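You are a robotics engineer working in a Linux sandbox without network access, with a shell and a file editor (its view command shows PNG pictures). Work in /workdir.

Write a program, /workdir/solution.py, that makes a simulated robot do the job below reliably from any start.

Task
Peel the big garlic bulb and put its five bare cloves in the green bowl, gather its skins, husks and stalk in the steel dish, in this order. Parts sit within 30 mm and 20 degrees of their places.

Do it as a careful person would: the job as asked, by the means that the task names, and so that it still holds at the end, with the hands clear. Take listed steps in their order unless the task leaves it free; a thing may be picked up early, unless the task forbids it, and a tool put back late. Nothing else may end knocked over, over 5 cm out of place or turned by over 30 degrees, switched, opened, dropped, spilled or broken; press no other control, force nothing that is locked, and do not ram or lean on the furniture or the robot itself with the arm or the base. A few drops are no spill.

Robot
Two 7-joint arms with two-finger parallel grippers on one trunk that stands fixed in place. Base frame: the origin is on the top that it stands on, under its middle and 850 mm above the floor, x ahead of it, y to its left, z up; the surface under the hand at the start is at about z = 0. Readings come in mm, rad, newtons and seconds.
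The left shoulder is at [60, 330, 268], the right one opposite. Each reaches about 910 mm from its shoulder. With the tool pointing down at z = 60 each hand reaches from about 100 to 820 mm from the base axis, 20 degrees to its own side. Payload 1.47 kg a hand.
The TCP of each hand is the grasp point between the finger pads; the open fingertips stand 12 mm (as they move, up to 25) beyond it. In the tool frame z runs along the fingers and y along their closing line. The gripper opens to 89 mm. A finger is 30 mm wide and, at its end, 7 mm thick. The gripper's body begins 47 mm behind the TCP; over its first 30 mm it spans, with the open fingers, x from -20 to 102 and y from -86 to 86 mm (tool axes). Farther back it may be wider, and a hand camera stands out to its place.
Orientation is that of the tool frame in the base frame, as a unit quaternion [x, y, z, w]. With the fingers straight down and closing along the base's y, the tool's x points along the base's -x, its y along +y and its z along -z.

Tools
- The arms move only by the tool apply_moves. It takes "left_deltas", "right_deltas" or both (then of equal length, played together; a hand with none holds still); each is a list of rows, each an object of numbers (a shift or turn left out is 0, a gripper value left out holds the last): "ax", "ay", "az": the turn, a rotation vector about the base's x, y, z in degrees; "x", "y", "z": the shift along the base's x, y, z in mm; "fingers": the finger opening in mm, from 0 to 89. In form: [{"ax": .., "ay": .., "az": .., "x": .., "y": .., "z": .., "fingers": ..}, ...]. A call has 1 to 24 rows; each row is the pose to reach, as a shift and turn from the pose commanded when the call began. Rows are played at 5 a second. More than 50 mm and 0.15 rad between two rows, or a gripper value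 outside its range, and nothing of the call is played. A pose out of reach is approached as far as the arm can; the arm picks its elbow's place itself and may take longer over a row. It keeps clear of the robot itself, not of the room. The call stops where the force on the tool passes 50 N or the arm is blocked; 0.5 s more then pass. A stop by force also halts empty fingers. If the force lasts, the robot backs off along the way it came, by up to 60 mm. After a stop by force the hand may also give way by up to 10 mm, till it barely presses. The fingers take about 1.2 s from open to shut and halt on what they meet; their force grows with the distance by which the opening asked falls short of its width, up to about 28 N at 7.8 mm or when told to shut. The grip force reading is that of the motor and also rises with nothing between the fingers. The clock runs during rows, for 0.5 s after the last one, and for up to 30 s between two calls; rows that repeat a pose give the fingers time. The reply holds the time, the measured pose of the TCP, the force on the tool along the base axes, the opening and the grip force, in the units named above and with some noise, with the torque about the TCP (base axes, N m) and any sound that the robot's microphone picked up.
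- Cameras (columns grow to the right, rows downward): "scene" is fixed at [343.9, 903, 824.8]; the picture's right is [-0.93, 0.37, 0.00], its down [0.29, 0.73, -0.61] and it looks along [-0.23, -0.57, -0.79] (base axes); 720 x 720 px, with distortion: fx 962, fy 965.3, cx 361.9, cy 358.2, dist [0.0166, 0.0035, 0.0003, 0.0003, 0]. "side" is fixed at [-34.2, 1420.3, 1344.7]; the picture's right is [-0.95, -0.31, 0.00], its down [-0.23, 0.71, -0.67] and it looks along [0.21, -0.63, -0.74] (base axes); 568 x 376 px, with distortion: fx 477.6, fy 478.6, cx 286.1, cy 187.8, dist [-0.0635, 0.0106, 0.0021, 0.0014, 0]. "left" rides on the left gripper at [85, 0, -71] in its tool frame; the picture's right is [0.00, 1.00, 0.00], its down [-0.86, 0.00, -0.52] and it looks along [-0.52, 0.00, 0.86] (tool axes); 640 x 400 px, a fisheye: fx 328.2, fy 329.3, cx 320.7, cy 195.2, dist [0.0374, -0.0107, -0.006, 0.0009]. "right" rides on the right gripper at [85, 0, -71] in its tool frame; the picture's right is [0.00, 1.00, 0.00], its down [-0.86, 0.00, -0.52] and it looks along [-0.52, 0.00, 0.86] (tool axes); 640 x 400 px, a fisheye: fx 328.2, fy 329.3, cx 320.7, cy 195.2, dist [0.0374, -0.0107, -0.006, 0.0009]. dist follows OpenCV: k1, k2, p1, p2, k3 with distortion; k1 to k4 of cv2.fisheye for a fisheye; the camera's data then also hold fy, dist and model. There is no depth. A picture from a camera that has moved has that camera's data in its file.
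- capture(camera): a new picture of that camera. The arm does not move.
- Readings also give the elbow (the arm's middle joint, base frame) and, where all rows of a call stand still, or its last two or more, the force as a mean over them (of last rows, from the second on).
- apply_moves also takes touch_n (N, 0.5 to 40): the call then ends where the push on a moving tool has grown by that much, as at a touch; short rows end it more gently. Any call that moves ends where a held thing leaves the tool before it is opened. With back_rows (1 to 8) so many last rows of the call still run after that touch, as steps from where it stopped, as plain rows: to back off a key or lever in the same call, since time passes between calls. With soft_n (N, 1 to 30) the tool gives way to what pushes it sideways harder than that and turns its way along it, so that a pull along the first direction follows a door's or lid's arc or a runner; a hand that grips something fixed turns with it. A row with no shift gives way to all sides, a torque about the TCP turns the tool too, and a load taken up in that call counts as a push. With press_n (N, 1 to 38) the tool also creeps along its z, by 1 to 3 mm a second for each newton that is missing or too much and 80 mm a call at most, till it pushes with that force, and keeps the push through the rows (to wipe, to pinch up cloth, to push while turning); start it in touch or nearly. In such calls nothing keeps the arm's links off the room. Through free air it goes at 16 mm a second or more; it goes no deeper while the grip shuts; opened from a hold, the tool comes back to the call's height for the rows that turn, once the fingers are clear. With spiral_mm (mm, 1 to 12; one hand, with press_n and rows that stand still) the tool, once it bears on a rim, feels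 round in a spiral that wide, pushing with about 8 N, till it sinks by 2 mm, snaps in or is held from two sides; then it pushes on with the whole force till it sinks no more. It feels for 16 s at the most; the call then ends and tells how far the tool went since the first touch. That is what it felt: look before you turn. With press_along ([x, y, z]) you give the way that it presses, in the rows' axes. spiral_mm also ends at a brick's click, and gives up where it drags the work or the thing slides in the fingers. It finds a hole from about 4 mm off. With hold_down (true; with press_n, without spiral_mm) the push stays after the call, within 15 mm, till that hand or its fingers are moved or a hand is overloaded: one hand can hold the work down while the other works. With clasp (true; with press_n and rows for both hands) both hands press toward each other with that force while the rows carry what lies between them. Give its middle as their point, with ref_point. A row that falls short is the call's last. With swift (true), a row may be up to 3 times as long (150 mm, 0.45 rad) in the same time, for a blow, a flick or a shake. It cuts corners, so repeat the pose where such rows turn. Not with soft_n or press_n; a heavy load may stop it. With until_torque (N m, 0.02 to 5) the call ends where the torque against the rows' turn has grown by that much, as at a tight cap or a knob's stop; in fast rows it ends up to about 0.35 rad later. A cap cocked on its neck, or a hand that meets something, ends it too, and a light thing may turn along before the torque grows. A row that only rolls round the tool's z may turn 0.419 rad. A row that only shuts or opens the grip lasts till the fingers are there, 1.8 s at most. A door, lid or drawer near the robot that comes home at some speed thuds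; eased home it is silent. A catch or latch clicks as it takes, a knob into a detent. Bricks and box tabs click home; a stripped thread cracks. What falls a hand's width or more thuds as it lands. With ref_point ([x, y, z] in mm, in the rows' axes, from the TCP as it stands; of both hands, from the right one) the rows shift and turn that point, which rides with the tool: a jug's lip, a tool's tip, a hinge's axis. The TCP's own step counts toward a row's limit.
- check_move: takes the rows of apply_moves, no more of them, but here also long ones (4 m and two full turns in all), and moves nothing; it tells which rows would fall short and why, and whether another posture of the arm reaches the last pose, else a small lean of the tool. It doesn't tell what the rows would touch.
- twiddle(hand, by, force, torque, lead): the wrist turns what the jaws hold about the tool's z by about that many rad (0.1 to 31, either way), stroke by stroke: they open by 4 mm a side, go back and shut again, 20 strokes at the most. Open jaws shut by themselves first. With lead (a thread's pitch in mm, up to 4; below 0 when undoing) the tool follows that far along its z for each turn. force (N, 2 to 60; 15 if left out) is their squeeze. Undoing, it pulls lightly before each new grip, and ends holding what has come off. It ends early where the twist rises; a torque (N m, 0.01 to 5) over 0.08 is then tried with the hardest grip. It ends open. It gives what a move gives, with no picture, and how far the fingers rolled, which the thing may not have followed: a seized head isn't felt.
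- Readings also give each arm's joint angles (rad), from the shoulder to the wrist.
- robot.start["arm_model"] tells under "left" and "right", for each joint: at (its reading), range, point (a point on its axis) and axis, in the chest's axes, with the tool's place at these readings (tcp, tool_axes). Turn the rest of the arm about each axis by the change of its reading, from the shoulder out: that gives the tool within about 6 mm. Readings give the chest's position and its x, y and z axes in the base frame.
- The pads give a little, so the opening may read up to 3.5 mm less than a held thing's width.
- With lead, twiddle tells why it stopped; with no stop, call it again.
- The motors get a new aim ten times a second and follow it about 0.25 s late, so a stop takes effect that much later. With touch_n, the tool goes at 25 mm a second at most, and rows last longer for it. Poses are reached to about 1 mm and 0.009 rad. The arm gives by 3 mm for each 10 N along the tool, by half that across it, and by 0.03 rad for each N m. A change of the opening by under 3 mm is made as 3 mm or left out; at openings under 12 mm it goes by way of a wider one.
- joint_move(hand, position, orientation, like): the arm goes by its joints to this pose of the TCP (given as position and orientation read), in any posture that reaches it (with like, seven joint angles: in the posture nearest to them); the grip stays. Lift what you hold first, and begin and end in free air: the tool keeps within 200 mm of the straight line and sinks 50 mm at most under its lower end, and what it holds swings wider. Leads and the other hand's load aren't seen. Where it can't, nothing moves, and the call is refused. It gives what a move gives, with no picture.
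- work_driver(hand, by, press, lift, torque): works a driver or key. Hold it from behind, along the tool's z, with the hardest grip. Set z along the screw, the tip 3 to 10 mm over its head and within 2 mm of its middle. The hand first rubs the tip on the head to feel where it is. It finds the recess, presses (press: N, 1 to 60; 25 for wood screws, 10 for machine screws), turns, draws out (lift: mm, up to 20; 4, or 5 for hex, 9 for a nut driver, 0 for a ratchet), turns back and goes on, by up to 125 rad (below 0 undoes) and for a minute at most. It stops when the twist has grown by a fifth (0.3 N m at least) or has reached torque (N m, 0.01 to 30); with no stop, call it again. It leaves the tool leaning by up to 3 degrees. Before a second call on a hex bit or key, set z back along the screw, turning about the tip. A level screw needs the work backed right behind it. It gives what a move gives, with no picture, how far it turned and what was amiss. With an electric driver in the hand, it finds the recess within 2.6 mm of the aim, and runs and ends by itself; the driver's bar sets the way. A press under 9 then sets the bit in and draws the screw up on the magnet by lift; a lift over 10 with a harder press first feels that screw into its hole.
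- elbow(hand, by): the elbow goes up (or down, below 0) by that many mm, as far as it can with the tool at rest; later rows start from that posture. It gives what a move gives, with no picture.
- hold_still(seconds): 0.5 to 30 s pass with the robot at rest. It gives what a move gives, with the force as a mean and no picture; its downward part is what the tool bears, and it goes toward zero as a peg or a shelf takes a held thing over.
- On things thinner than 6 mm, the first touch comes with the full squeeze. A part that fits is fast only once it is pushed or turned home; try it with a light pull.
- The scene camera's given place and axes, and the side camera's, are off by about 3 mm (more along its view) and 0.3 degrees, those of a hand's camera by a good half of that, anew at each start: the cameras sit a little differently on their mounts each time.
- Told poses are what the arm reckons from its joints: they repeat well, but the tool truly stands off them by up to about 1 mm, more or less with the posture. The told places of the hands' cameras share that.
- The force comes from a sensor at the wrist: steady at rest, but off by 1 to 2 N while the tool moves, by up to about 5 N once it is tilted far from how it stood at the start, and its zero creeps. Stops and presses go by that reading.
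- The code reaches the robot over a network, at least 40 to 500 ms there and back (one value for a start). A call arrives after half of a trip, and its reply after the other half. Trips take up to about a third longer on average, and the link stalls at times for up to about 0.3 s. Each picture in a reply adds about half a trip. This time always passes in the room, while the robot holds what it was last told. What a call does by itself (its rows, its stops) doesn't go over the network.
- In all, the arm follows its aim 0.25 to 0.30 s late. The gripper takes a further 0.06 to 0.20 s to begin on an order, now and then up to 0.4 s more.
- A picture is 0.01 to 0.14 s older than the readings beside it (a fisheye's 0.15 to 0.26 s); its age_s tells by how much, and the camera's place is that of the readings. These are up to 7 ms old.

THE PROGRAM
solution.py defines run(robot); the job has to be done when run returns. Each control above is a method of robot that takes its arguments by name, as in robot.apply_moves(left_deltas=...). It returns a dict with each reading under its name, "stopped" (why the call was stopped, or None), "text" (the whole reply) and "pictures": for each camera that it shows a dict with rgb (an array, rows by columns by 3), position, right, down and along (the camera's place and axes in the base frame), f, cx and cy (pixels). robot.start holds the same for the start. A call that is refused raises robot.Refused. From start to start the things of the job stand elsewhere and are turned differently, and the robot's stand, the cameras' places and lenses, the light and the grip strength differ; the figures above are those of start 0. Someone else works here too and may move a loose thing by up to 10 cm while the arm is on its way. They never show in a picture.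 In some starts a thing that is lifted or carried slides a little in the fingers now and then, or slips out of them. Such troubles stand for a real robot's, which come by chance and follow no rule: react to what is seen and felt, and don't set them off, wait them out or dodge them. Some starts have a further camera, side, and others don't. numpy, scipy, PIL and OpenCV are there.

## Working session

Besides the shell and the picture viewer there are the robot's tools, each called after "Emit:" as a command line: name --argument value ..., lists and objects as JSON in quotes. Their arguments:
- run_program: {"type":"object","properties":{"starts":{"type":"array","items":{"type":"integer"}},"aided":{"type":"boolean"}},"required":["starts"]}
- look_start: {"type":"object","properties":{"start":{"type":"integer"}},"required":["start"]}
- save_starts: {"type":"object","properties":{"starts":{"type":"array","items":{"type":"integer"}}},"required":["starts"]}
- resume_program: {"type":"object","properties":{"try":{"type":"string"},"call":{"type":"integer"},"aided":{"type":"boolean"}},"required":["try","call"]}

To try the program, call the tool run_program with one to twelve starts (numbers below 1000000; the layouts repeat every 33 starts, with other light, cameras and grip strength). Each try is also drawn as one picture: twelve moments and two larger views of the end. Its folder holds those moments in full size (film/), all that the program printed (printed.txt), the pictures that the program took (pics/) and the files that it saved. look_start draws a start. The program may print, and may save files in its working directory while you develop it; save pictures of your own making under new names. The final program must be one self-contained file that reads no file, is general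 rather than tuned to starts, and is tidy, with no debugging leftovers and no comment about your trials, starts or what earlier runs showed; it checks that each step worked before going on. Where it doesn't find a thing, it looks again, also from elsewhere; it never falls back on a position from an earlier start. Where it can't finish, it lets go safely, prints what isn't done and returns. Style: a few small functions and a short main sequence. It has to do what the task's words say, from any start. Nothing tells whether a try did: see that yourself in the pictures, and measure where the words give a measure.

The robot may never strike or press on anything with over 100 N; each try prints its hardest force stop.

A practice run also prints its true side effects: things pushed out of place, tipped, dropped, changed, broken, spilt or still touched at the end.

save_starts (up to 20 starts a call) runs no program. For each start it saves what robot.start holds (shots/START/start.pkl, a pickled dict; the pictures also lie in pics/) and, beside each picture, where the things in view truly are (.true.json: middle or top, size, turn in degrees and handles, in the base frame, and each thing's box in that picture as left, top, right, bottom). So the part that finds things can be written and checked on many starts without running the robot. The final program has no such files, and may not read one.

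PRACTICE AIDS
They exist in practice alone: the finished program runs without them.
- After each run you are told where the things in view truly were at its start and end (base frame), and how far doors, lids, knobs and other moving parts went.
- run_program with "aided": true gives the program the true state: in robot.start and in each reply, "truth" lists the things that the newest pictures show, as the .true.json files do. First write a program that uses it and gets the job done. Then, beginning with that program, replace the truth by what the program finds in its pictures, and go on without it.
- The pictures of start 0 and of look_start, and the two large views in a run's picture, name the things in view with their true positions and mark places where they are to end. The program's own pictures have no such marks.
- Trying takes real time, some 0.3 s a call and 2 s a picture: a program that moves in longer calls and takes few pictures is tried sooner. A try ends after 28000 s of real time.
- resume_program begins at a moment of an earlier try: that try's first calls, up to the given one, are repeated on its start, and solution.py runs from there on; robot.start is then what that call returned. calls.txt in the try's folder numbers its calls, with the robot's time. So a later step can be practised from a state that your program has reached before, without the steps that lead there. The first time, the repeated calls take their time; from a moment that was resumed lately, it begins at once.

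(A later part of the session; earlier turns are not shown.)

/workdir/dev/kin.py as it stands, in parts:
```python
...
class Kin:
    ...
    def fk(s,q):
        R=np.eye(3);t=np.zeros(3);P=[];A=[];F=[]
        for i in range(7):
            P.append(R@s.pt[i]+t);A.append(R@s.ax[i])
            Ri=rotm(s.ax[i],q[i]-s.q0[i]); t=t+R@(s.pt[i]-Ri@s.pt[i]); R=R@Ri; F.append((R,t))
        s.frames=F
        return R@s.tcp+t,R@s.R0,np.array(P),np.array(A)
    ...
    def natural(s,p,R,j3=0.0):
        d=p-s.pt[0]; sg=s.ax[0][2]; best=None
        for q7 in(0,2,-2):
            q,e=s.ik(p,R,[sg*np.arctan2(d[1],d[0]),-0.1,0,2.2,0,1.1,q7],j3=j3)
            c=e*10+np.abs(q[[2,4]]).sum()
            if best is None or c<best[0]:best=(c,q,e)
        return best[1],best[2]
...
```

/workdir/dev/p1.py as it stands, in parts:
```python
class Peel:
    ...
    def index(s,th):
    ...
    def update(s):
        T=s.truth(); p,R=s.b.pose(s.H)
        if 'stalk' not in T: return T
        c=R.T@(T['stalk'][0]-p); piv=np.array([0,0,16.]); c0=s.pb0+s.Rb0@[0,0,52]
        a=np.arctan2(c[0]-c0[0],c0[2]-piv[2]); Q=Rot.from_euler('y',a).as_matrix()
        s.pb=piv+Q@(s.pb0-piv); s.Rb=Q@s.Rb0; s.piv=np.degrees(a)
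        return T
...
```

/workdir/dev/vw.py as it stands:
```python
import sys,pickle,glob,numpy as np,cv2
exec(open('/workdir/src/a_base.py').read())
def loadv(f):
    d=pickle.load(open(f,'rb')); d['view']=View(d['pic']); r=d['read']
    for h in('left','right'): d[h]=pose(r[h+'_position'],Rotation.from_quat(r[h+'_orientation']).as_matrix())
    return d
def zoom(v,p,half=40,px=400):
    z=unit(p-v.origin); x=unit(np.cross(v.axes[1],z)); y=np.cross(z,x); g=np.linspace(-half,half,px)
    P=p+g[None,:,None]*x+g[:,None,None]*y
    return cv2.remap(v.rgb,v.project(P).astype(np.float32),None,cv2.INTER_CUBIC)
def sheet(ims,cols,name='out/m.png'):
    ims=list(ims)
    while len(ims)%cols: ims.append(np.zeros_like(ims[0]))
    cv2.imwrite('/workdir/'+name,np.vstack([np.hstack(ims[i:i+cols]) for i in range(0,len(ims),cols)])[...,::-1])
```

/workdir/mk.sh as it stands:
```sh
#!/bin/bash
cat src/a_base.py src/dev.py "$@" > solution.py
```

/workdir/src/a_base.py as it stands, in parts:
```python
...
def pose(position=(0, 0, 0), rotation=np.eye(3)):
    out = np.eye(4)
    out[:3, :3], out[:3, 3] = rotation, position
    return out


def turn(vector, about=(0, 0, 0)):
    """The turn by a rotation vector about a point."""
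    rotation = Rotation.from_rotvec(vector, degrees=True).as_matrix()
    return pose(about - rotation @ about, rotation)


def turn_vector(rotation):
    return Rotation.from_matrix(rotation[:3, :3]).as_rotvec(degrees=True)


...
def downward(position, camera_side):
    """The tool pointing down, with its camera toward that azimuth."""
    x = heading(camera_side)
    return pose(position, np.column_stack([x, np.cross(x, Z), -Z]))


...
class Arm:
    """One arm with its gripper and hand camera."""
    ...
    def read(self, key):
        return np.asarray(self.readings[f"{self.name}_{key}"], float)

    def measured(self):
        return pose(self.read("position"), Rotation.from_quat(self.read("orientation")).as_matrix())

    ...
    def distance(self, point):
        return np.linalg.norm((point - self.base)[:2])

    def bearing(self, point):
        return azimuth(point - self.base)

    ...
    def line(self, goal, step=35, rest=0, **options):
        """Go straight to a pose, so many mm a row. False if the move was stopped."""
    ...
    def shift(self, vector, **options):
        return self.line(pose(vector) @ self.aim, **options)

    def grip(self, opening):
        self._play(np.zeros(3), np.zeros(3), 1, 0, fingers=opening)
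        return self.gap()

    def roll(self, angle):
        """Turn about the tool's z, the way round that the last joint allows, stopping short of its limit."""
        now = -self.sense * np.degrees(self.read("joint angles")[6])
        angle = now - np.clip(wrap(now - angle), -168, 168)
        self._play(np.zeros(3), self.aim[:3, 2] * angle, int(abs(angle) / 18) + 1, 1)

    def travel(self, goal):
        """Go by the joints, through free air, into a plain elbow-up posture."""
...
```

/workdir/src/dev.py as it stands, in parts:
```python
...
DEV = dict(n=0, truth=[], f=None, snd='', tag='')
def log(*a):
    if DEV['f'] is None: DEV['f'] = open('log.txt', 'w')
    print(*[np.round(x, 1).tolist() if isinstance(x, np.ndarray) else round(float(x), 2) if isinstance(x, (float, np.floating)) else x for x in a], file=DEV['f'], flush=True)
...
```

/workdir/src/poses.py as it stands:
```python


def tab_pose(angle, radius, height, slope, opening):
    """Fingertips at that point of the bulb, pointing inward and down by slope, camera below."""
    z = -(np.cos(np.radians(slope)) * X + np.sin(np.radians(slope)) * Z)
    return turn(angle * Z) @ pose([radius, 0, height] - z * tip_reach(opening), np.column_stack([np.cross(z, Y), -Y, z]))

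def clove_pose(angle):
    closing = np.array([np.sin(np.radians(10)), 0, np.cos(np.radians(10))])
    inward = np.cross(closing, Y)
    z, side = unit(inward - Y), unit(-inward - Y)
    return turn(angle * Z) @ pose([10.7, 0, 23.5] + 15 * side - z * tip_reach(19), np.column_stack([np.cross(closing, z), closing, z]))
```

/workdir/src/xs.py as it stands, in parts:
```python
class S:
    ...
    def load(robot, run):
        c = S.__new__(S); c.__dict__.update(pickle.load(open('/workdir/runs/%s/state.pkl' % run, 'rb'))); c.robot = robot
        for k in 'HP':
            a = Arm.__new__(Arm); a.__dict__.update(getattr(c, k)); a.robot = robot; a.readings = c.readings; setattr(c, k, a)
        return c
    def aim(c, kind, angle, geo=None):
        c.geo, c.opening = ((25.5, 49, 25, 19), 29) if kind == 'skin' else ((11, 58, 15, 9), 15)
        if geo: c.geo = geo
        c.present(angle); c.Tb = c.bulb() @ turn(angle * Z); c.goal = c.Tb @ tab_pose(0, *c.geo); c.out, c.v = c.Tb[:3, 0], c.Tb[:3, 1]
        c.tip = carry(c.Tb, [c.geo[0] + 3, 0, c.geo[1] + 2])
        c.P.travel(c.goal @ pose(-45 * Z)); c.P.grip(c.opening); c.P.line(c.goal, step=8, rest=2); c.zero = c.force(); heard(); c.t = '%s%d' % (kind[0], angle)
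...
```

View /workdir/out/m.png

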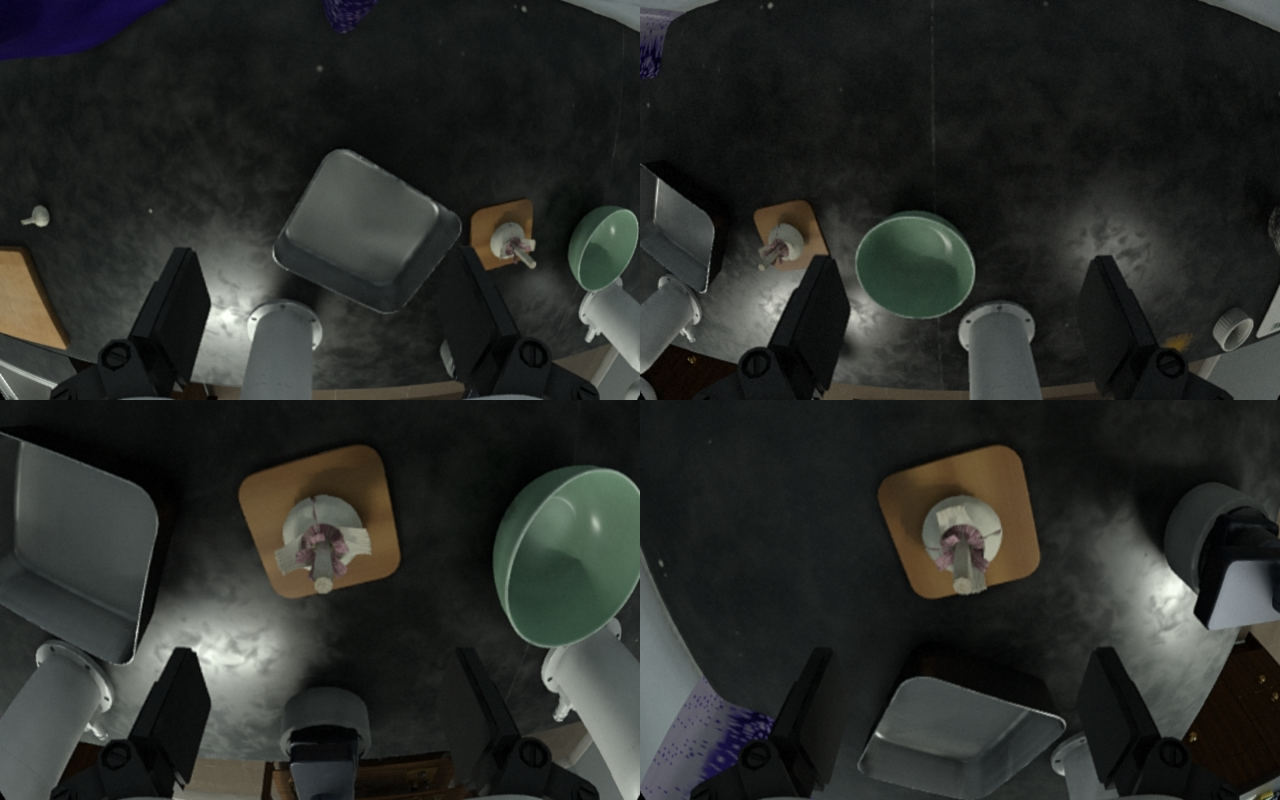

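```bash
cd /workdir; cat > src/k1.py <<'E'
def run(robot):
    readings = dict(robot.start); L, R = Arm(robot, 'left', readings), Arm(robot, 'right', readings); T = {t['name']: t for t in robot.start['truth']}
    def look(a, tag):
        DEV['tag'] = tag; a.look(); T.update({t['name']: t for t in DEV['truth']})
    for a in sorted((L, R), key=lambda a: -a.side * a.aim[1, 3]):
        a.travel(downward([350, 400 * a.side, 330], 0) @ turn(5 * Y))
    for a in (L, R):
        look(a, 'survey'); a.shift(-Y * a.side * 270, rest=1); look(a, 'survey'); a.travel(downward([260, 510 * a.side, 300], 0))
    G = np.array(T['big garlic stalk']['centre'], float) * (1, 1, 0); B = np.array(T['bowl']['centre'], float); D = np.array(T['steel dish']['centre'], float)
    H, P = sorted((L, R), key=lambda a: a.distance(G)); s = H.side
    H.travel(downward(G + Z * 160, H.bearing(G) + 40)); look(H, 'close'); H.roll(80); look(H, 'close')
    G2 = np.array(T['big garlic stalk']['centre'], float) * (1, 1, 0); log('moved', G2 - G, H.measured()[:3, 3] - H.aim[:3, 3], H.read('joint angles')); G = G2
    H.line(pose(G + Z * 103, H.aim[:3, :3]), step=15, rest=1, fingers=30); log('gap', H.grip(0))
    hold = np.linalg.inv(H.measured()) @ pose(G) @ turn(T['big garlic stalk']['yaw'] * Z); H.shift(Z * 90, step=20)
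    y = max(range(-100, 101, 20), key=lambda y: min(np.hypot(*(B[:2] - (350, y))) - 76, np.hypot(*(D[:2] - (350, y))) - 120, 90) - 0.1 * abs(y))
    lean = turn(-30 * s * X); W = np.array([350, y, 112.]); work = pose(W) @ lean @ downward(77 * Z, 0); H.travel(work)
    eye = pose(W) @ lean @ pose(-26 * Z) @ tab_pose(-90 * s, 25.5, 49, 25, 19) @ pose(-45 * Z); P.travel(eye)
    DEV['extra'] = dict(hold=hold, left=[('skin', 0), ('skin', 180)] + [(k, 18 + 72 * i) for k in ('husk', 'clove') for i in range(5)], holder=H.name)
    for i, (a, r) in enumerate(((-135, -60), (-45, 0), (45, 60), (135, 0))):
        H.roll(turn_vector(np.linalg.inv(H.aim) @ work @ turn(a * Z))[2]); P.line(eye @ turn(r * Z), rest=1); look(P, 'calskin')
        if i % 2: look(H, 'calskin')
        log(np.linalg.norm(H.measured()[:3, 3] - H.aim[:3, 3]), np.linalg.norm(P.measured()[:3, 3] - P.aim[:3, 3]), np.linalg.inv(H.measured() @ hold)[:3] @ np.r_[T['big garlic stalk']['centre'], 1])
E
./mk.sh src/poses.py src/k1.py
```

```text
(no output)
```

Emit:
run_program --starts '[35,39,43,50,52,54,56,58,63,64,36,49]' --aided true

```text
start 35: the program ran to its end; ended at 55 s after 33 calls; force stops 0; side effects: big garlic is still touched; picture: runs/080_start35/film.png
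truly, at the start (base frame, mm): bowl middle [65.0, 171.0, 34.0], turned -107.0 degrees; big garlic clove middle [149.0, -77.0, 26.0], turned 57.0 degrees; steel dish middle [239.0, -269.0, 30.0], turned 11.0 degrees; purple garlic husk middle [146.0, -43.0, 38.0], turned 57.0 degrees; purple garlic husk middle [130.0, -51.0, 38.0], turned 57.0 degrees; purple garlic husk middle [129.0, -69.0, 38.0], turned 57.0 degrees; purple garlic husk middle [149.0, -79.0, 38.0], turned 57.0 degrees; purple garlic husk middle [163.0, -57.0, 38.0], turned 57.0 degrees; big garlic skin middle [152.0, -46.0, 32.0], turned 57.0 degrees; big garlic skin middle [135.0, -73.0, 32.0], turned 57.0 degrees; big garlic stalk middle [144.0, -60.0, 52.0], turned 57.0 degrees; little garlic board middle [144.0, -60.0, 4.0], turned 57.0 degrees
truly, at the end (base frame, mm): bowl middle [65.0, 171.0, 34.0], turned -107.0 degrees; steel dish middle [239.0, -269.0, 30.0], turned 11.0 degrees; purple garlic husk middle [351.0, -21.0, 113.0], turned -113.0 degrees; purple garlic husk middle [365.0, -11.0, 119.0], turned -113.0 degrees; purple garlic husk middle [362.0, 5.0, 128.0], turned -113.0 degrees; purple garlic husk middle [340.0, 9.0, 131.0], turned -113.0 degrees; purple garlic husk middle [331.0, -12.0, 119.0], turned -113.0 degrees; big garlic skin middle [344.0, -16.0, 109.0], turned -113.0 degrees; big garlic skin middle [355.0, 10.0, 124.0], turned -113.0 degrees; big garlic stalk middle [350.0, -13.0, 134.0], turned -113.0 degrees; little garlic board middle [144.0, -60.0, 4.0], turned 57.0 degrees

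start 39: the program ran to its end; ended at 58 s after 33 calls; force stops 0; side effects: big garlic is still touched; picture: runs/080_start39/film.png
truly, at the start (base frame, mm): bowl middle [447.0, -222.0, 34.0], turned 137.0 degrees; steel dish middle [199.0, 77.0, 30.0], turned 130.0 degrees; purple garlic husk middle [198.0, -151.0, 38.0], turned -83.0 degrees; purple garlic husk middle [205.0, -134.0, 38.0], turned -83.0 degrees; purple garlic husk middle [194.0, -119.0, 38.0], turned -83.0 degrees; purple garlic husk middle [173.0, -125.0, 38.0], turned -83.0 degrees; purple garlic husk middle [176.0, -151.0, 38.0], turned -83.0 degrees; big garlic skin middle [191.0, -152.0, 32.0], turned -83.0 degrees; big garlic skin middle [187.0, -120.0, 32.0], turned -83.0 degrees; big garlic stalk middle [189.0, -136.0, 52.0], turned -83.0 degrees; little garlic board middle [189.0, -136.0, 4.0], turned -83.0 degrees
truly, at the end (base frame, mm): bowl middle [447.0, -222.0, 34.0], turned 137.0 degrees; steel dish middle [199.0, 77.0, 30.0], turned 130.0 degrees; purple garlic husk middle [335.0, -78.0, 128.0], turned 129.0 degrees; purple garlic husk middle [336.0, -94.0, 118.0], turned 129.0 degrees; purple garlic husk middle [353.0, -101.0, 115.0], turned 129.0 degrees; purple garlic husk middle [369.0, -88.0, 122.0], turned 129.0 degrees; purple garlic husk middle [354.0, -69.0, 133.0], turned 129.0 degrees; big garlic skin middle [340.0, -72.0, 124.0], turned 129.0 degrees; big garlic skin middle [358.0, -94.0, 111.0], turned 129.0 degrees; big garlic stalk middle [349.0, -93.0, 135.0], turned 129.0 degrees; little garlic board middle [189.0, -136.0, 4.0], turned -83.0 degrees

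start 43: the program ran to its end; ended at 50 s after 33 calls; force stops 0; side effects: big garlic is still touched; picture: runs/080_start43/film.png
truly, at the start (base frame, mm): bowl middle [230.0, -452.0, 34.0], turned 130.0 degrees; steel dish middle [217.0, 84.0, 30.0], turned -79.0 degrees; purple garlic husk middle [216.0, -237.0, 38.0], turned -121.0 degrees; purple garlic husk middle [233.0, -228.0, 38.0], turned -121.0 degrees; purple garlic husk middle [233.0, -209.0, 38.0], turned -121.0 degrees; purple garlic husk middle [212.0, -201.0, 38.0], turned -121.0 degrees; purple garlic husk middle [199.0, -223.0, 38.0], turned -121.0 degrees; big garlic skin middle [210.0, -233.0, 32.0], turned -121.0 degrees; big garlic skin middle [226.0, -206.0, 32.0], turned -121.0 degrees; big garlic stalk middle [218.0, -219.0, 52.0], turned -121.0 degrees; little garlic board middle [218.0, -219.0, 4.0], turned -121.0 degrees
truly, at the end (base frame, mm): bowl middle [230.0, -452.0, 34.0], turned 130.0 degrees; steel dish middle [217.0, 84.0, 30.0], turned -79.0 degrees; purple garlic husk middle [338.0, -75.0, 129.0], turned 113.0 degrees; purple garlic husk middle [334.0, -91.0, 120.0], turned 113.0 degrees; purple garlic husk middle [349.0, -101.0, 114.0], turned 113.0 degrees; purple garlic husk middle [368.0, -92.0, 119.0], turned 113.0 degrees; purple garlic husk middle [359.0, -71.0, 131.0], turned 113.0 degrees; big garlic skin middle [345.0, -70.0, 125.0], turned 113.0 degrees; big garlic skin middle [355.0, -96.0, 110.0], turned 113.0 degrees; big garlic stalk middle [350.0, -93.0, 135.0], turned 113.0 degrees; little garlic board middle [218.0, -219.0, 4.0], turned -121.0 degrees

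start 50: the program ran to its end; ended at 55 s after 33 calls; force stops 0; side effects: big garlic is still touched; picture: runs/080_start50/film.png
truly, at the start (base frame, mm): bowl middle [110.0, 150.0, 34.0], turned 3.0 degrees; big garlic clove middle [217.0, 317.0, 26.0], turned -91.0 degrees; steel dish middle [236.0, 513.0, 30.0], turned -27.0 degrees; purple garlic husk middle [238.0, 290.0, 38.0], turned -91.0 degrees; purple garlic husk middle [247.0, 305.0, 38.0], turned -90.0 degrees; purple garlic husk middle [238.0, 321.0, 38.0], turned -91.0 degrees; purple garlic husk middle [216.0, 319.0, 38.0], turned -91.0 degrees; purple garlic husk middle [216.0, 293.0, 38.0], turned -91.0 degrees; big garlic skin middle [231.0, 290.0, 32.0], turned -91.0 degrees; big garlic skin middle [231.0, 321.0, 32.0], turned -91.0 degrees; big garlic stalk middle [231.0, 306.0, 52.0], turned -91.0 degrees; garlic skin middle [260.0, 1025.0, 16.0], turned -103.0 degrees; garlic bulb middle [269.0, 1036.0, 27.0], turned -103.0 degrees; garlic skin middle [276.0, 1023.0, 16.0], turned -103.0 degrees; garlic skin middle [258.0, 1037.0, 16.0], turned -103.0 degrees; little garlic board middle [231.0, 306.0, 4.0], turned -91.0 degrees
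truly, at the end (base frame, mm): bowl middle [110.0, 150.0, 34.0], turned 3.0 degrees; steel dish middle [236.0, 513.0, 30.0], turned -27.0 degrees; purple garlic husk middle [333.0, -4.0, 128.0], turned -175.0 degrees; purple garlic husk middle [350.0, -10.0, 131.0], turned -175.0 degrees; purple garlic husk middle [365.0, -1.0, 125.0], turned -175.0 degrees; purple garlic husk middle [359.0, 17.0, 114.0], turned -175.0 degrees; purple garlic husk middle [333.0, 15.0, 116.0], turned -175.0 degrees; big garlic skin middle [332.0, -1.0, 119.0], turned -175.0 degrees; big garlic skin middle [363.0, 2.0, 116.0], turned -175.0 degrees; big garlic stalk middle [348.0, 11.0, 135.0], turned -175.0 degrees; little garlic board middle [231.0, 306.0, 4.0], turned -91.0 degrees

start 52: the program ran to its end; ended at 52 s after 33 calls; force stops 0; side effects: big garlic is still touched; picture: runs/080_start52/film.png
truly, at the start (base frame, mm): bowl middle [341.0, 126.0, 34.0], turned -14.0 degrees; steel dish middle [118.0, 529.0, 30.0], turned -118.0 degrees; purple garlic husk middle [227.0, 297.0, 38.0], turned -95.0 degrees; purple garlic husk middle [238.0, 312.0, 38.0], turned -95.0 degrees; purple garlic husk middle [230.0, 328.0, 38.0], turned -95.0 degrees; purple garlic husk middle [208.0, 328.0, 38.0], turned -96.0 degrees; purple garlic husk middle [206.0, 302.0, 38.0], turned -96.0 degrees; big garlic skin middle [220.0, 298.0, 32.0], turned -96.0 degrees; big garlic skin middle [223.0, 329.0, 32.0], turned -96.0 degrees; big garlic stalk middle [222.0, 313.0, 52.0], turned -96.0 degrees; garlic skin middle [285.0, 1051.0, 16.0], turned -90.0 degrees; garlic bulb middle [290.0, 1064.0, 27.0], turned -90.0 degrees; garlic skin middle [300.0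, 1053.0, 16.0], turned -90.0 degrees; garlic skin middle [279.0, 1062.0, 16.0], turned -90.0 degrees
truly, at the end (base frame, mm): bowl middle [341.0, 126.0, 34.0], turned -14.0 degrees; steel dish middle [118.0, 529.0, 30.0], turned -118.0 degrees; purple garlic husk middle [335.0, -38.0, 125.0], turned 177.0 degrees; purple garlic husk middle [350.0, -47.0, 130.0], turned 177.0 degrees; purple garlic husk middle [366.0, -40.0, 126.0], turned 177.0 degrees; purple garlic husk middle [365.0, -21.0, 115.0], turned 177.0 degrees; purple garlic husk middle [339.0, -20.0, 114.0], turned 177.0 degrees; big garlic skin middle [335.0, -35.0, 116.0], turned 177.0 degrees; big garlic skin middle [366.0, -37.0, 117.0], turned 177.0 degrees; big garlic stalk middle [351.0, -26.0, 134.0], turned 177.0 degrees; little garlic board middle [222.0, 313.0, 4.0], turned -96.0 degrees

start 54: the program ran to its end; ended at 52 s after 33 calls; force stops 0; side effects: big garlic is still touched; picture: runs/080_start54/film.png
truly, at the start (base frame, mm): bowl middle [268.0, 208.0, 34.0], turned -93.0 degrees; steel dish middle [259.0, -183.0, 30.0], turned 97.0 degrees; purple garlic husk middle [255.0, 45.0, 38.0], turned 103.0 degrees; purple garlic husk middle [249.0, 27.0, 38.0], turned 103.0 degrees; purple garlic husk middle [262.0, 14.0, 38.0], turned 103.0 degrees; purple garlic husk middle [282.0, 21.0, 38.0], turned 103.0 degrees; purple garlic husk middle [277.0, 47.0, 38.0], turned 103.0 degrees; big garlic skin middle [262.0, 46.0, 32.0], turned 103.0 degrees; big garlic skin middle [269.0, 15.0, 32.0], turned 103.0 degrees; big garlic stalk middle [265.0, 31.0, 52.0], turned 103.0 degrees; little garlic board middle [265.0, 31.0, 4.0], turned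 103.0 degrees
truly, at the end (base frame, mm): bowl middle [268.0, 208.0, 34.0], turned -93.0 degrees; big garlic clove middle [356.0, 5.0, 121.0], turned 60.0 degrees; steel dish middle [259.0, -183.0, 30.0], turned 97.0 degrees; purple garlic husk middle [350.0, 40.0, 114.0], turned 60.0 degrees; purple garlic husk middle [335.0, 32.0, 119.0], turned 60.0 degrees; purple garlic husk middle [336.0, 16.0, 129.0], turned 60.0 degrees; purple garlic husk middle [357.0, 10.0, 132.0], turned 60.0 degrees; purple garlic husk middle [368.0, 30.0, 121.0], turned 60.0 degrees; big garlic skin middle [356.0, 34.0, 111.0], turned 60.0 degrees; big garlic skin middle [342.0, 10.0, 125.0], turned 60.0 degrees; big garlic stalk middle [349.0, 32.0, 135.0], turned 60.0 degrees; little garlic board middle [265.0, 31.0, 4.0], turned 103.0 degrees

start 56: the program ran to its end; ended at 61 s after 33 calls; force stops 0; side effects: big garlic is still touched; picture: runs/080_start56/film.png
truly, at the start (base frame, mm): bowl middle [345.0, 100.0, 34.0], turned 95.0 degrees; big garlic clove middle [233.0, 287.0, 26.0], turned -66.0 degrees; big garlic clove middle [215.0, 276.0, 26.0], turned -66.0 degrees; steel dish middle [112.0, 534.0, 30.0], turned -54.0 degrees; purple garlic husk middle [246.0, 259.0, 38.0], turned -66.0 degrees; purple garlic husk middle [248.0, 278.0, 38.0], turned -66.0 degrees; purple garlic husk middle [233.0, 288.0, 38.0], turned -66.0 degrees; purple garlic husk middle [214.0, 277.0, 38.0], turned -66.0 degrees; purple garlic husk middle [225.0, 253.0, 38.0], turned -66.0 degrees; big garlic skin middle [239.0, 257.0, 32.0], turned -66.0 degrees; big garlic skin middle [226.0, 285.0, 32.0], turned -66.0 degrees; big garlic stalk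 middle [233.0, 271.0, 52.0], turned -66.0 degrees; little garlic board middle [233.0, 271.0, 4.0], turned -66.0 degrees
truly, at the end (base frame, mm): bowl middle [345.0, 100.0, 34.0], turned 95.0 degrees; steel dish middle [112.0, 534.0, 30.0], turned -54.0 degrees; purple garlic husk middle [343.0, -87.0, 130.0], turned -145.0 degrees; purple garlic husk middle [361.0, -85.0, 129.0], turned -145.0 degrees; purple garlic husk middle [367.0, -70.0, 120.0], turned -145.0 degrees; purple garlic husk middle [351.0, -57.0, 112.0], turned -145.0 degrees; purple garlic husk middle [331.0, -71.0, 121.0], turned -145.0 degrees; big garlic skin middle [338.0, -86.0, 122.0], turned -145.0 degrees; big garlic skin middle [362.0, -68.0, 112.0], turned -145.0 degrees; big garlic stalk middle [350.0, -67.0, 134.0], turned -145.0 degrees; little garlic board middle [233.0, 271.0, 4.0], turned -66.0 degrees

start 58: the program ran to its end; ended at 52 s after 33 calls; force stops 0; side effects: none; picture: runs/080_start58/film.png
truly, at the start (base frame, mm): bowl middle [196.0, -142.0, 34.0], turned 159.0 degrees; steel dish middle [243.0, -562.0, 30.0], turned 157.0 degrees; purple garlic husk middle [238.0, -316.0, 38.0], turned 56.0 degrees; purple garlic husk middle [221.0, -324.0, 38.0], turned 56.0 degrees; purple garlic husk middle [220.0, -342.0, 38.0], turned 56.0 degrees; purple garlic husk middle [240.0, -352.0, 38.0], turned 56.0 degrees; purple garlic husk middle [255.0, -331.0, 38.0], turned 56.0 degrees; big garlic skin middle [244.0, -320.0, 32.0], turned 56.0 degrees; big garlic skin middle [226.0, -346.0, 32.0], turned 56.0 degrees; big garlic stalk middle [235.0, -333.0, 52.0], turned 56.0 degrees
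truly, at the end (base frame, mm): bowl middle [196.0, -142.0, 34.0], turned 159.0 degrees; steel dish middle [243.0, -562.0, 30.0], turned 157.0 degrees; purple garlic husk middle [238.0, -316.0, 38.0], turned 56.0 degrees; purple garlic husk middle [221.0, -324.0, 38.0], turned 56.0 degrees; purple garlic husk middle [220.0, -342.0, 38.0], turned 56.0 degrees; purple garlic husk middle [240.0, -352.0, 38.0], turned 56.0 degrees; purple garlic husk middle [255.0, -331.0, 38.0], turned 56.0 degrees; big garlic skin middle [244.0, -320.0, 32.0], turned 56.0 degrees; big garlic skin middle [226.0, -346.0, 32.0], turned 56.0 degrees; big garlic stalk middle [235.0, -333.0, 52.0], turned 56.0 degrees; little garlic board middle [235.0, -333.0, 4.0], turned 56.0 degrees

start 63: the program ran to its end; ended at 66 s after 33 calls; force stops 0; side effects: big garlic is still touched; picture: runs/080_start63/film.png
truly, at the start (base frame, mm): bowl middle [194.0, 133.0, 34.0], turned 101.0 degrees; big garlic clove middle [221.0, -107.0, 26.0], turned 84.0 degrees; steel dish middle [301.0, -310.0, 30.0], turned -111.0 degrees; purple garlic husk middle [203.0, -77.0, 38.0], turned 84.0 degrees; purple garlic husk middle [192.0, -92.0, 38.0], turned 84.0 degrees; purple garlic husk middle [200.0, -109.0, 38.0], turned 84.0 degrees; purple garlic husk middle [222.0, -108.0, 38.0], turned 84.0 degrees; purple garlic husk middle [225.0, -83.0, 38.0], turned 84.0 degrees; big garlic skin middle [210.0, -78.0, 32.0], turned 84.0 degrees; big garlic skin middle [207.0, -109.0, 32.0], turned 84.0 degrees; big garlic stalk middle [209.0, -94.0, 52.0], turned 84.0 degrees; little garlic board middle [209.0, -94.0, 4.0], turned 84.0 degrees
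truly, at the end (base frame, mm): bowl middle [194.0, 133.0, 34.0], turned 101.0 degrees; big garlic clove middle [335.0, 6.0, 115.0], turned -65.0 degrees; steel dish middle [301.0, -310.0, 30.0], turned -111.0 degrees; purple garlic husk middle [364.0, -15.0, 116.0], turned -65.0 degrees; purple garlic husk middle [367.0, 1.0, 126.0], turned -65.0 degrees; purple garlic husk middle [353.0, 10.0, 131.0], turned -65.0 degrees; purple garlic husk middle [333.0, 1.0, 126.0], turned -65.0 degrees; purple garlic husk middle [343.0, -20.0, 114.0], turned -65.0 degrees; big garlic skin middle [358.0, -14.0, 110.0], turned -65.0 degrees; big garlic skin middle [346.0, 11.0, 125.0], turned -65.0 degrees; big garlic stalk middle [352.0, -12.0, 135.0], turned -65.0 degrees; little garlic board middle [209.0, -94.0, 4.0], turned 84.0 degrees

start 64: the program ran to its end; ended at 49 s after 33 calls; force stops 0; side effects: big garlic is still touched; picture: runs/080_start64/film.png
truly, at the start (base frame, mm): bowl middle [223.0, 0.0, 34.0], turned -45.0 degrees; steel dish middle [141.0, 585.0, 30.0], turned 46.0 degrees; purple garlic husk middle [226.0, 251.0, 38.0], turned -121.0 degrees; purple garlic husk middle [242.0, 260.0, 38.0], turned -121.0 degrees; purple garlic husk middle [242.0, 278.0, 38.0], turned -121.0 degrees; purple garlic husk middle [222.0, 287.0, 38.0], turned -121.0 degrees; purple garlic husk middle [209.0, 265.0, 38.0], turned -121.0 degrees; big garlic skin middle [220.0, 255.0, 32.0], turned -121.0 degrees; big garlic skin middle [236.0, 282.0, 32.0], turned -121.0 degrees; big garlic stalk middle [228.0, 268.0, 52.0], turned -121.0 degrees; little garlic board middle [228.0, 268.0, 4.0], turned -121.0 degrees
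truly, at the end (base frame, mm): bowl middle [223.0, 0.0, 34.0], turned -45.0 degrees; steel dish middle [141.0, 585.0, 30.0], turned 46.0 degrees; purple garlic husk middle [333.0, -96.0, 123.0], turned 166.0 degrees; purple garlic husk middle [345.0, -107.0, 130.0], turned 166.0 degrees; purple garlic husk middle [363.0, -103.0, 127.0], turned 166.0 degrees; purple garlic husk middle [366.0, -84.0, 116.0], turned 166.0 degrees; purple garlic husk middle [342.0, -78.0, 113.0], turned 166.0 degrees; big garlic skin middle [335.0, -93.0, 114.0], turned 166.0 degrees; big garlic skin middle [365.0, -100.0, 119.0], turned 166.0 degrees; big garlic stalk middle [350.0, -87.0, 134.0], turned 166.0 degrees; little garlic board middle [228.0, 268.0, 4.0], turned -121.0 degrees

start 36: the program ran to its end; ended at 49 s after 33 calls; force stops 0; side effects: big garlic is still touched; picture: runs/080_start36/film.png
truly, at the start (base frame, mm): bowl middle [384.0, -285.0, 34.0], turned 54.0 degrees; steel dish middle [191.0, 60.0, 30.0], turned -42.0 degrees; purple garlic husk middle [208.0, -218.0, 38.0], turned -78.0 degrees; purple garlic husk middle [214.0, -201.0, 38.0], turned -78.0 degrees; purple garlic husk middle [201.0, -187.0, 38.0], turned -78.0 degrees; purple garlic husk middle [180.0, -195.0, 38.0], turned -78.0 degrees; purple garlic husk middle [186.0, -220.0, 38.0], turned -78.0 degrees; big garlic skin middle [201.0, -220.0, 32.0], turned -78.0 degrees; big garlic skin middle [194.0, -189.0, 32.0], turned -78.0 degrees; big garlic stalk middle [198.0, -204.0, 52.0], turned -78.0 degrees; little garlic board middle [198.0, -204.0, 4.0], turned -78.0 degrees
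truly, at the end (base frame, mm): bowl middle [384.0, -285.0, 34.0], turned 54.0 degrees; big garlic clove middle [347.0, -64.0, 122.0], turned 150.0 degrees; steel dish middle [191.0, 60.0, 30.0], turned -42.0 degrees; purple garlic husk middle [332.0, -83.0, 124.0], turned 150.0 degrees; purple garlic husk middle [340.0, -97.0, 116.0], turned 150.0 degrees; purple garlic husk middle [358.0, -98.0, 115.0], turned 150.0 degrees; purple garlic husk middle [368.0, -81.0, 125.0], turned 150.0 degrees; purple garlic husk middle [347.0, -69.0, 132.0], turned 150.0 degrees; big garlic skin middle [336.0, -75.0, 122.0], turned 150.0 degrees; big garlic skin middle [362.0, -90.0, 113.0], turned 150.0 degrees; big garlic stalk middle [349.0, -93.0, 135.0], turned 150.0 degrees; little garlic board middle [198.0, -204.0, 4.0], turned -78.0 degrees

start 49: the program ran to its end; ended at 60 s after 33 calls; force stops 0; side effects: none; picture: runs/080_start49/film.png
truly, at the start (base frame, mm): bowl middle [227.0, 394.0, 34.0], turned 20.0 degrees; big garlic clove middle [191.0, 199.0, 26.0], turned 57.0 degrees; steel dish middle [191.0, -39.0, 30.0], turned -96.0 degrees; purple garlic husk middle [176.0, 214.0, 38.0], turned 57.0 degrees; purple garlic husk middle [160.0, 206.0, 38.0], turned 57.0 degrees; purple garlic husk middle [159.0, 188.0, 38.0], turned 57.0 degrees; purple garlic husk middle [179.0, 178.0, 38.0], turned 57.0 degrees; purple garlic husk middle [193.0, 200.0, 38.0], turned 57.0 degrees; big garlic skin middle [182.0, 210.0, 32.0], turned 57.0 degrees; big garlic skin middle [165.0, 184.0, 32.0], turned 57.0 degrees; big garlic stalk middle [173.0, 197.0, 52.0], turned 57.0 degrees; little garlic board middle [173.0, 197.0, 4.0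], turned 57.0 degrees
truly, at the end (base frame, mm): bowl middle [227.0, 394.0, 34.0], turned 20.0 degrees; steel dish middle [191.0, -39.0, 30.0], turned -96.0 degrees; purple garlic husk middle [176.0, 214.0, 38.0], turned 57.0 degrees; purple garlic husk middle [160.0, 206.0, 38.0], turned 57.0 degrees; purple garlic husk middle [159.0, 188.0, 38.0], turned 57.0 degrees; purple garlic husk middle [179.0, 178.0, 38.0], turned 57.0 degrees; purple garlic husk middle [193.0, 200.0, 38.0], turned 57.0 degrees; big garlic skin middle [182.0, 210.0, 32.0], turned 57.0 degrees; big garlic skin middle [165.0, 184.0, 32.0], turned 57.0 degrees; big garlic stalk middle [173.0, 197.0, 52.0], turned 57.0 degrees; little garlic board middle [173.0, 197.0, 4.0], turned 57.0 degrees
```

```bash
cd /workdir; for d in runs/080*; do echo $d $(cat $d/log.txt | grep -v '^[0-9]' | cut -c1-130) $(tail -1 $d/log.txt); done
```

```text
runs/080_start35 moved [0.0, 0.0, 0.0] [0.3, -0.0, 0.1] [0.9, -0.6, 0.3, 2.8, 0.2, 1.0, 0.5] gap 10.0 0.77 0.81 [-0.3, 0.1, 51.7]
runs/080_start36 moved [0.0, 0.0, 0.0] [0.0, 0.2, 0.0] [0.4, -1.2, 0.3, 3.0, 0.3, 1.3, 0.4] gap 9.9 0.31 0.53 [0.6, 0.2, 52.3]
runs/080_start39 moved [0.0, 0.0, 0.0] [-0.3, -0.1, -0.3] [0.7, -0.9, 0.3, 2.9, 0.3, 1.1, 0.5] gap 9.9 0.38 0.25 [0.3, 0.3, 51.6]
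runs/080_start43 moved [0.0, 0.0, 0.0] [-0.4, 0.2, 0.4] [0.3, -1.1, 0.3, 3.0, 0.3, 1.3, 0.4] gap 10.1 0.5 0.56 [0.3, 0.6, 51.8]
runs/080_start49 STOP left 21.9 stopped (left hand): the arm was blocked; the commanded pose is now the measured one moved [0.0, 0.0, 0.0] [0.0, 0.0, -0.2] [0.3, -0.9, -0.3, 2.7, -0.2, 1.4, -1.3] STOP left 27.6 stopped in row 5 (left hand): the arm was blocked (upper arm on something outside); the co gap 0.0 0.7 0.16 [-5.1, 103.4, 137.4]
runs/080_start50 moved [0.0, 0.0, 0.0] [0.3, -0.1, -0.3] [0.5, -1.2, -0.3, 3.0, -0.3, 1.3, -0.4] gap 9.5 0.46 0.59 [1.6, 1.0, 52.0]
runs/080_start52 moved [0.0, 0.0, 0.0] [-0.1, 0.3, 0.6] [0.4, -1.3, -0.3, 3.0, -0.3, 1.4, -0.4] gap 10.0 0.33 0.2 [-0.4, -0.8, 52.1]
runs/080_start54 moved [0.0, 0.0, 0.0] [-0.1, 0.2, -0.3] [1.1, -0.3, -0.1, 2.5, -0.0, 0.9, -0.7] gap 10.1 0.24 0.31 [-0.7, 0.9, 51.7]
runs/080_start56 moved [0.0, 0.0, 0.0] [-0.3, 0.0, 0.0] [0.6, -1.2, -0.3, 3.0, -0.3, 1.3, -0.4] gap 9.4 0.24 0.38 [-0.1, -0.3, 51.8]
runs/080_start58 STOP right 18.2 stopped (right hand): the arm was blocked (forearm on something outside); the commanded po moved [0.0, 0.0, 0.0] [-0.1, 0.2, -0.1] [-0.9, -1.0, 0.3, 2.7, 0.3, 1.4, 0.4] STOP right 23.1 stopped in row 6 (right hand): the arm was blocked (forearm on something outside); the com gap 0.0 0.74 0.52 [-78.0, -389.9, 235.3]
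runs/080_start63 moved [0.0, 0.0, 0.0] [0.8, 0.5, 0.3] [0.7, -0.6, 0.3, 2.8, 0.2, 1.0, 0.5] gap 9.6 0.63 0.7 [0.1, 1.4, 52.4]
runs/080_start64 moved [0.0, 0.0, 0.0] [0.1, 0.0, -0.4] [0.7, -1.2, -0.3, 3.0, -0.3, 1.3, -0.4] gap 10.1 0.58 0.35 [-0.1, 0.4, 51.6]
```

```bash
cd /workdir; cat runs/080_start58/log.txt runs/080_start49/log.txt | cut -c1-200 | grep -v '^[0-9]'; ls runs/080_start58/film | head -20; python3 - <<'E'
import cv2,numpy as np,glob
ims=[]
for s,k in ((58,(4,5)),(49,(4,5))):
    fs=sorted(glob.glob('/workdir/runs/080_start%d/film/*'%s))
    ims+=[cv2.resize(cv2.imread(fs[i]),(420,420)) for i in k[:1]]
for s in (25,16):
    im=cv2.imread(glob.glob('/workdir/shots/%d/pics/*side.png'%s)[0]); ims.append(cv2.resize(im,(634,420)))
cv2.imwrite('/workdir/out/m.png',np.vstack([np.hstack([ims[0],ims[2]]),np.hstack([ims[1],ims[3]])]))
E
```

```text
  STOP right 18.2 stopped (right hand): the arm was blocked (forearm on something outside); the commanded po
moved [0.0, 0.0, 0.0] [-0.1, 0.2, -0.1] [-0.9, -1.0, 0.3, 2.7, 0.3, 1.4, 0.4]
  STOP right 23.1 stopped in row 6 (right hand): the arm was blocked (forearm on something outside); the com
gap 0.0
  STOP left 21.9 stopped (left hand): the arm was blocked; the commanded pose is now the measured one
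moved [0.0, 0.0, 0.0] [0.0, 0.0, -0.2] [0.3, -0.9, -0.3, 2.7, -0.2, 1.4, -1.3]
  STOP left 27.6 stopped in row 5 (left hand): the arm was blocked (upper arm on something outside); the co
gap 0.0
00_0s.png
01_6s.png
02_6s.png
03_13s.png
04_20s.png
05_27s.png
06_27s.png
07_33s.png
08_40s.png
09_47s.png
10_47s.png
11_52s.png
```

View /workdir/out/m.png

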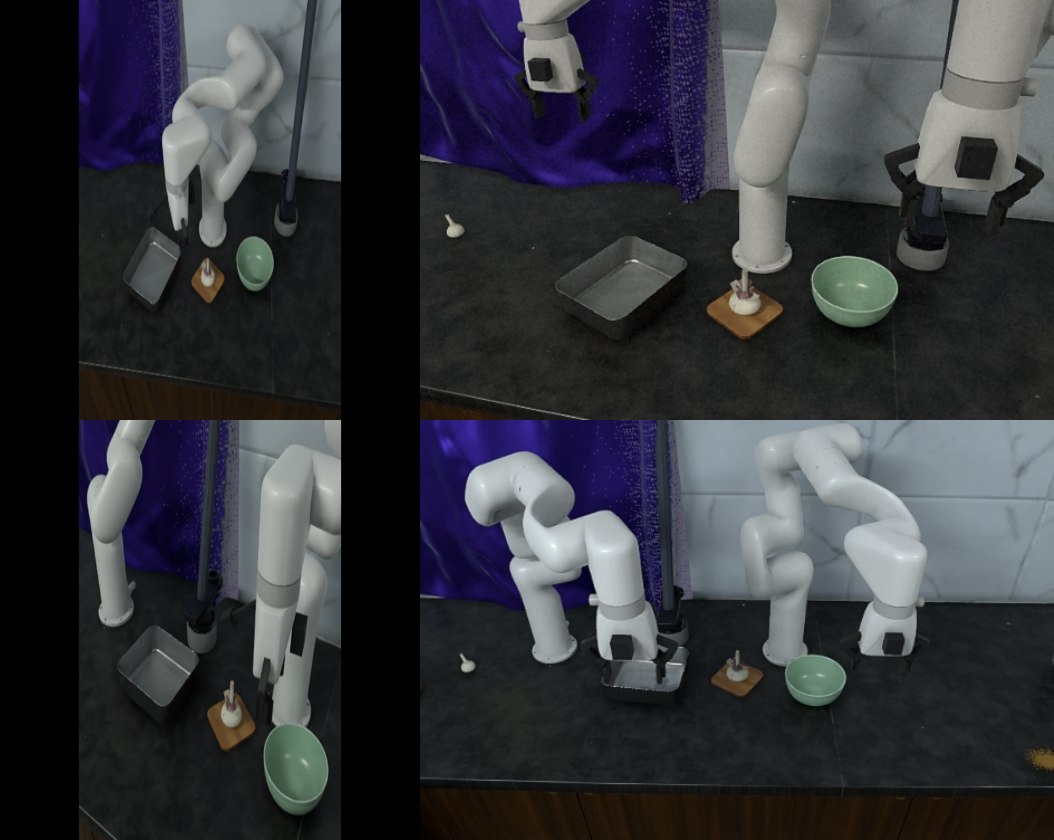

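```bash
cd /workdir; cat dev/kin.py | head -40; cat > dev/u2.py <<'E'
exec(open('/workdir/dev/vw.py').read())
for s in (58,49,35,63,54):
    for f in sorted(glob.glob('runs/080_start%d/v/*.pkl'%s))[3:6]:
        d=loadv(f); r=d['read']; print(s,d['tag'],d['arm'],*[(np.round(r[h+'_position']).tolist(),np.round(r[h+'_elbow']).tolist()) for h in ('left','right')])
st=pickle.load(open('shots/3/start.pkl','rb')); m=st['arm_model']['left']
for k in m: print(k,np.round(m[k],2).tolist())
E
python3 dev/u2.py
```

```text
def rotm(a,t):
    K=np.array([[0,-a[2],a[1]],[a[2],0,-a[0]],[-a[1],a[0],0]])
    return np.eye(3)+np.sin(t)*K+(1-np.cos(t))*K@K
class Kin:
    def __init__(s,start,hand):
        m=start['arm_model'][hand]; c=np.array(start['chest position'],float)
        s.hand=hand; s.q0=np.array(m['at']); s.lim=np.array(m['range']); s.pt=np.array(m['point'])+c
        s.ax=np.array([unit(a) for a in m['axis']]); s.tcp=np.array(m['tcp'])+c; s.R0=Rot.from_matrix(np.array(m['tool_axes']).T).as_matrix()
    def fk(s,q):
        R=np.eye(3);t=np.zeros(3);P=[];A=[];F=[]
        for i in range(7):
            P.append(R@s.pt[i]+t);A.append(R@s.ax[i])
            Ri=rotm(s.ax[i],q[i]-s.q0[i]); t=t+R@(s.pt[i]-Ri@s.pt[i]); R=R@Ri; F.append((R,t))
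        s.frames=F
        return R@s.tcp+t,R@s.R0,np.array(P),np.array(A)
    def ik(s,p,R,q,it=60,j3=0.0,w3=1.0):
        q=np.array(q,float)
        for _ in range(it):
            p1,R1,P,A=s.fk(q)
            e=np.r_[(p-p1)/300,Rot.from_matrix(R@R1.T).as_rotvec()]
            J=np.vstack([np.cross(A,p1-P).T/300,A.T])
            Ji=J.T@np.linalg.inv(J@J.T+1e-4*np.eye(6))
            g=np.zeros(7); g[2]=w3*(j3-q[2])
            m=0.35; g+=3*(np.maximum(s.lim[:,0]+m-q,0)-np.maximum(q-s.lim[:,1]+m,0))
            dq=Ji@e+0.5*(np.eye(7)-Ji@J)@g
            dq*=min(1,0.4/np.abs(dq).max()); q=np.clip(q+dq,s.lim[:,0],s.lim[:,1])
            if np.abs(dq).max()<2e-4:break
        p1,R1,P,A=s.fk(q)
        return q,np.linalg.norm(p-p1)+300*Rot.from_matrix(R@R1.T).magnitude()
    def natural(s,p,R,j3=0.0):
        d=p-s.pt[0]; sg=s.ax[0][2]; best=None
        for q7 in(0,2,-2):
            q,e=s.ik(p,R,[sg*np.arctan2(d[1],d[0]),-0.1,0,2.2,0,1.1,q7],j3=j3)
            c=e*10+np.abs(q[[2,4]]).sum()
            if best is None or c<best[0]:best=(c,q,e)
        return best[1],best[2]
class Dev(Bot):
    def __init__(s,robot,start=None):
        super().__init__(robot)
        import pickle
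58 survey right ([260.0, 510.0, 300.0], [-61.0, 229.0, 521.0]) ([350.0, -130.0, 330.0], [-64.0, -290.0, 535.0])
58 close right ([260.0, 510.0, 300.0], [-61.0, 229.0, 521.0]) ([266.0, -431.0, 250.0], [-107.0, -227.0, 492.0])
58 close right ([260.0, 510.0, 300.0], [-61.0, 229.0, 521.0]) ([266.0, -431.0, 250.0], [-53.0, -150.0, 476.0])
49 survey right ([260.0, 510.0, 300.0], [-61.0, 229.0, 520.0]) ([350.0, -130.0, 330.0], [-65.0, -290.0, 535.0])
49 close left ([295.0, 338.0, 241.0], [-129.0, 321.0, 498.0]) ([260.0, -510.0, 300.0], [-60.0, -229.0, 521.0])
49 close left ([295.0, 338.0, 241.0], [-123.0, 409.0, 489.0]) ([260.0, -510.0, 300.0], [-60.0, -229.0, 521.0])
35 survey right ([261.0, 510.0, 301.0], [-61.0, 229.0, 521.0]) ([350.0, -130.0, 330.0], [-65.0, -291.0, 536.0])
35 close right ([261.0, 509.0, 301.0], [-61.0, 229.0, 521.0]) ([144.0, -60.0, 160.0], [21.0, -441.0, 541.0])
35 close right ([261.0, 509.0, 301.0], [-61.0, 229.0, 521.0]) ([144.0, -60.0, 160.0], [-27.0, -423.0, 537.0])
63 survey right ([260.0, 510.0, 300.0], [-60.0, 230.0, 521.0]) ([350.0, -130.0, 330.0], [-64.0, -293.0, 536.0])
63 close right ([260.0, 510.0, 300.0], [-60.0, 230.0, 521.0]) ([209.0, -93.0, 160.0], [-2.0, -432.0, 541.0])
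63 close right ([260.0, 510.0, 300.0], [-60.0, 230.0, 521.0]) ([210.0, -94.0, 160.0], [-47.0, -404.0, 536.0])
54 survey right ([260.0, 510.0, 300.0], [-60.0, 230.0, 521.0]) ([350.0, -129.0, 330.0], [-65.0, -289.0, 535.0])
54 close left ([265.0, 31.0, 160.0], [40.0, 350.0, 564.0]) ([260.0, -510.0, 300.0], [-61.0, -230.0, 521.0])
54 close left ([265.0, 31.0, 160.0], [49.0, 357.0, 564.0]) ([260.0, -510.0, 300.0], [-60.0, -230.0, 521.0])
at [0.79, 0.11, 0.1, 1.64, -0.01, 1.39, -2.25]
range [[-3.05, 3.05], [-2.02, 2.06], [-3.05, 3.05], [-0.05, 3.16], [-3.05, 3.05], [-1.66, 3.11], [-3.05, 3.05]]
point [[60.0, 330.0, 0.0], [60.0, 330.0, 0.0], [83.6, 306.3, 291.1], [116.5, 265.9, 285.2], [338.4, -5.9, 298.9], [338.4, -5.9, 298.9], [386.3, -65.0, 201.9]]
axis [[0.0, 0.0, -1.0], [0.71, 0.71, 0.0], [-0.08, 0.08, -0.99], [0.77, 0.63, -0.01], [-0.62, 0.76, 0.18], [0.78, 0.63, -0.0], [0.0, 0.0, 1.0]]Traceback (most recent call last):
  File "/workdir/dev/u2.py", line 6, in <module>
    for k in m: print(k,np.round(m[k],2).tolist())
                        ~~~~~~~~^^^^^^^^
    return _wrapfunc(a, 'round', decimals=decimals, out=out)
    return _wrapit(obj, method, *args, **kwds)
    result = getattr(arr, method)(*args, **kwds)
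numpy._core._exceptions._UFuncOutputCastingError: Cannot cast ufunc 'multiply' output from dtype('float64') to dtype('bool') with casting rule 'same_kind'
```

```bash
cd /workdir; cat > dev/u2.py <<'E'
exec(open('/workdir/dev/vw.py').read()); Rot=Rotation
src=open('dev/kin.py').read(); exec(src[:src.index('class Dev')])
st=pickle.load(open('shots/3/start.pkl','rb')); K=Kin(st,'left')
for lean in (0,15,25):
  for z in (30,103,190,300):
    o=[]
    for d in (160,190,220,250,280,310):
        T=pose([60+d,330,z])@turn(lean*Y)@downward([0,0,0],0); q,e=K.natural(T[:3,3],T[:3,:3]); o.append('%4d(%.1f)'%(K.fk(q)[2][3][0],q[3]))
    print(lean,z,T[:3,2].round(1),*o)
E
python3 dev/u2.py
```

```text
0 30 [ 0.  0. -1.] -177(3.2)  -60(3.2)   -5(3.1)   32(3.0)   64(2.9)   92(2.8)
0 103 [ 0.  0. -1.] -203(3.2) -154(3.1) -105(3.1)  -61(3.0)  -21(2.9)   14(2.8)
0 190 [ 0.  0. -1.] -205(3.0) -177(2.9) -143(2.9) -108(2.8)  -73(2.7)  -38(2.6)
0 300 [ 0.  0. -1.] -188(2.6) -166(2.6) -142(2.5) -115(2.5)  -86(2.4)  -57(2.4)
15 30 [-0.3  0.  -1. ]  -16(3.1)   22(3.0)   55(2.9)   84(2.8)  110(2.7)  133(2.6)
15 103 [-0.3  0.  -1. ] -104(3.0)  -61(2.9)  -22(2.8)   12(2.7)   44(2.6)   74(2.5)
15 190 [-0.3  0.  -1. ] -138(2.8) -103(2.7)  -69(2.7)  -35(2.6)   -2(2.5)   29(2.4)
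15 300 [-0.3  0.  -1. ] -134(2.5) -107(2.4)  -79(2.4)  -50(2.3)  -20(2.2)    9(2.2)
25 30 [-0.4  0.  -0.9]   42(2.9)   73(2.8)   99(2.7)  124(2.6)  147(2.5)  168(2.4)
25 103 [-0.4  0.  -0.9]  -40(2.9)   -3(2.8)   30(2.7)   61(2.6)   90(2.5)  117(2.4)
25 190 [-0.4  0.  -0.9]  -86(2.7)  -51(2.6)  -18(2.6)   14(2.5)   45(2.4)   75(2.3)
25 300 [-0.4  0.  -0.9]  -94(2.4)  -65(2.4)  -35(2.3)   -5(2.2)   24(2.1)   54(2.0)
```

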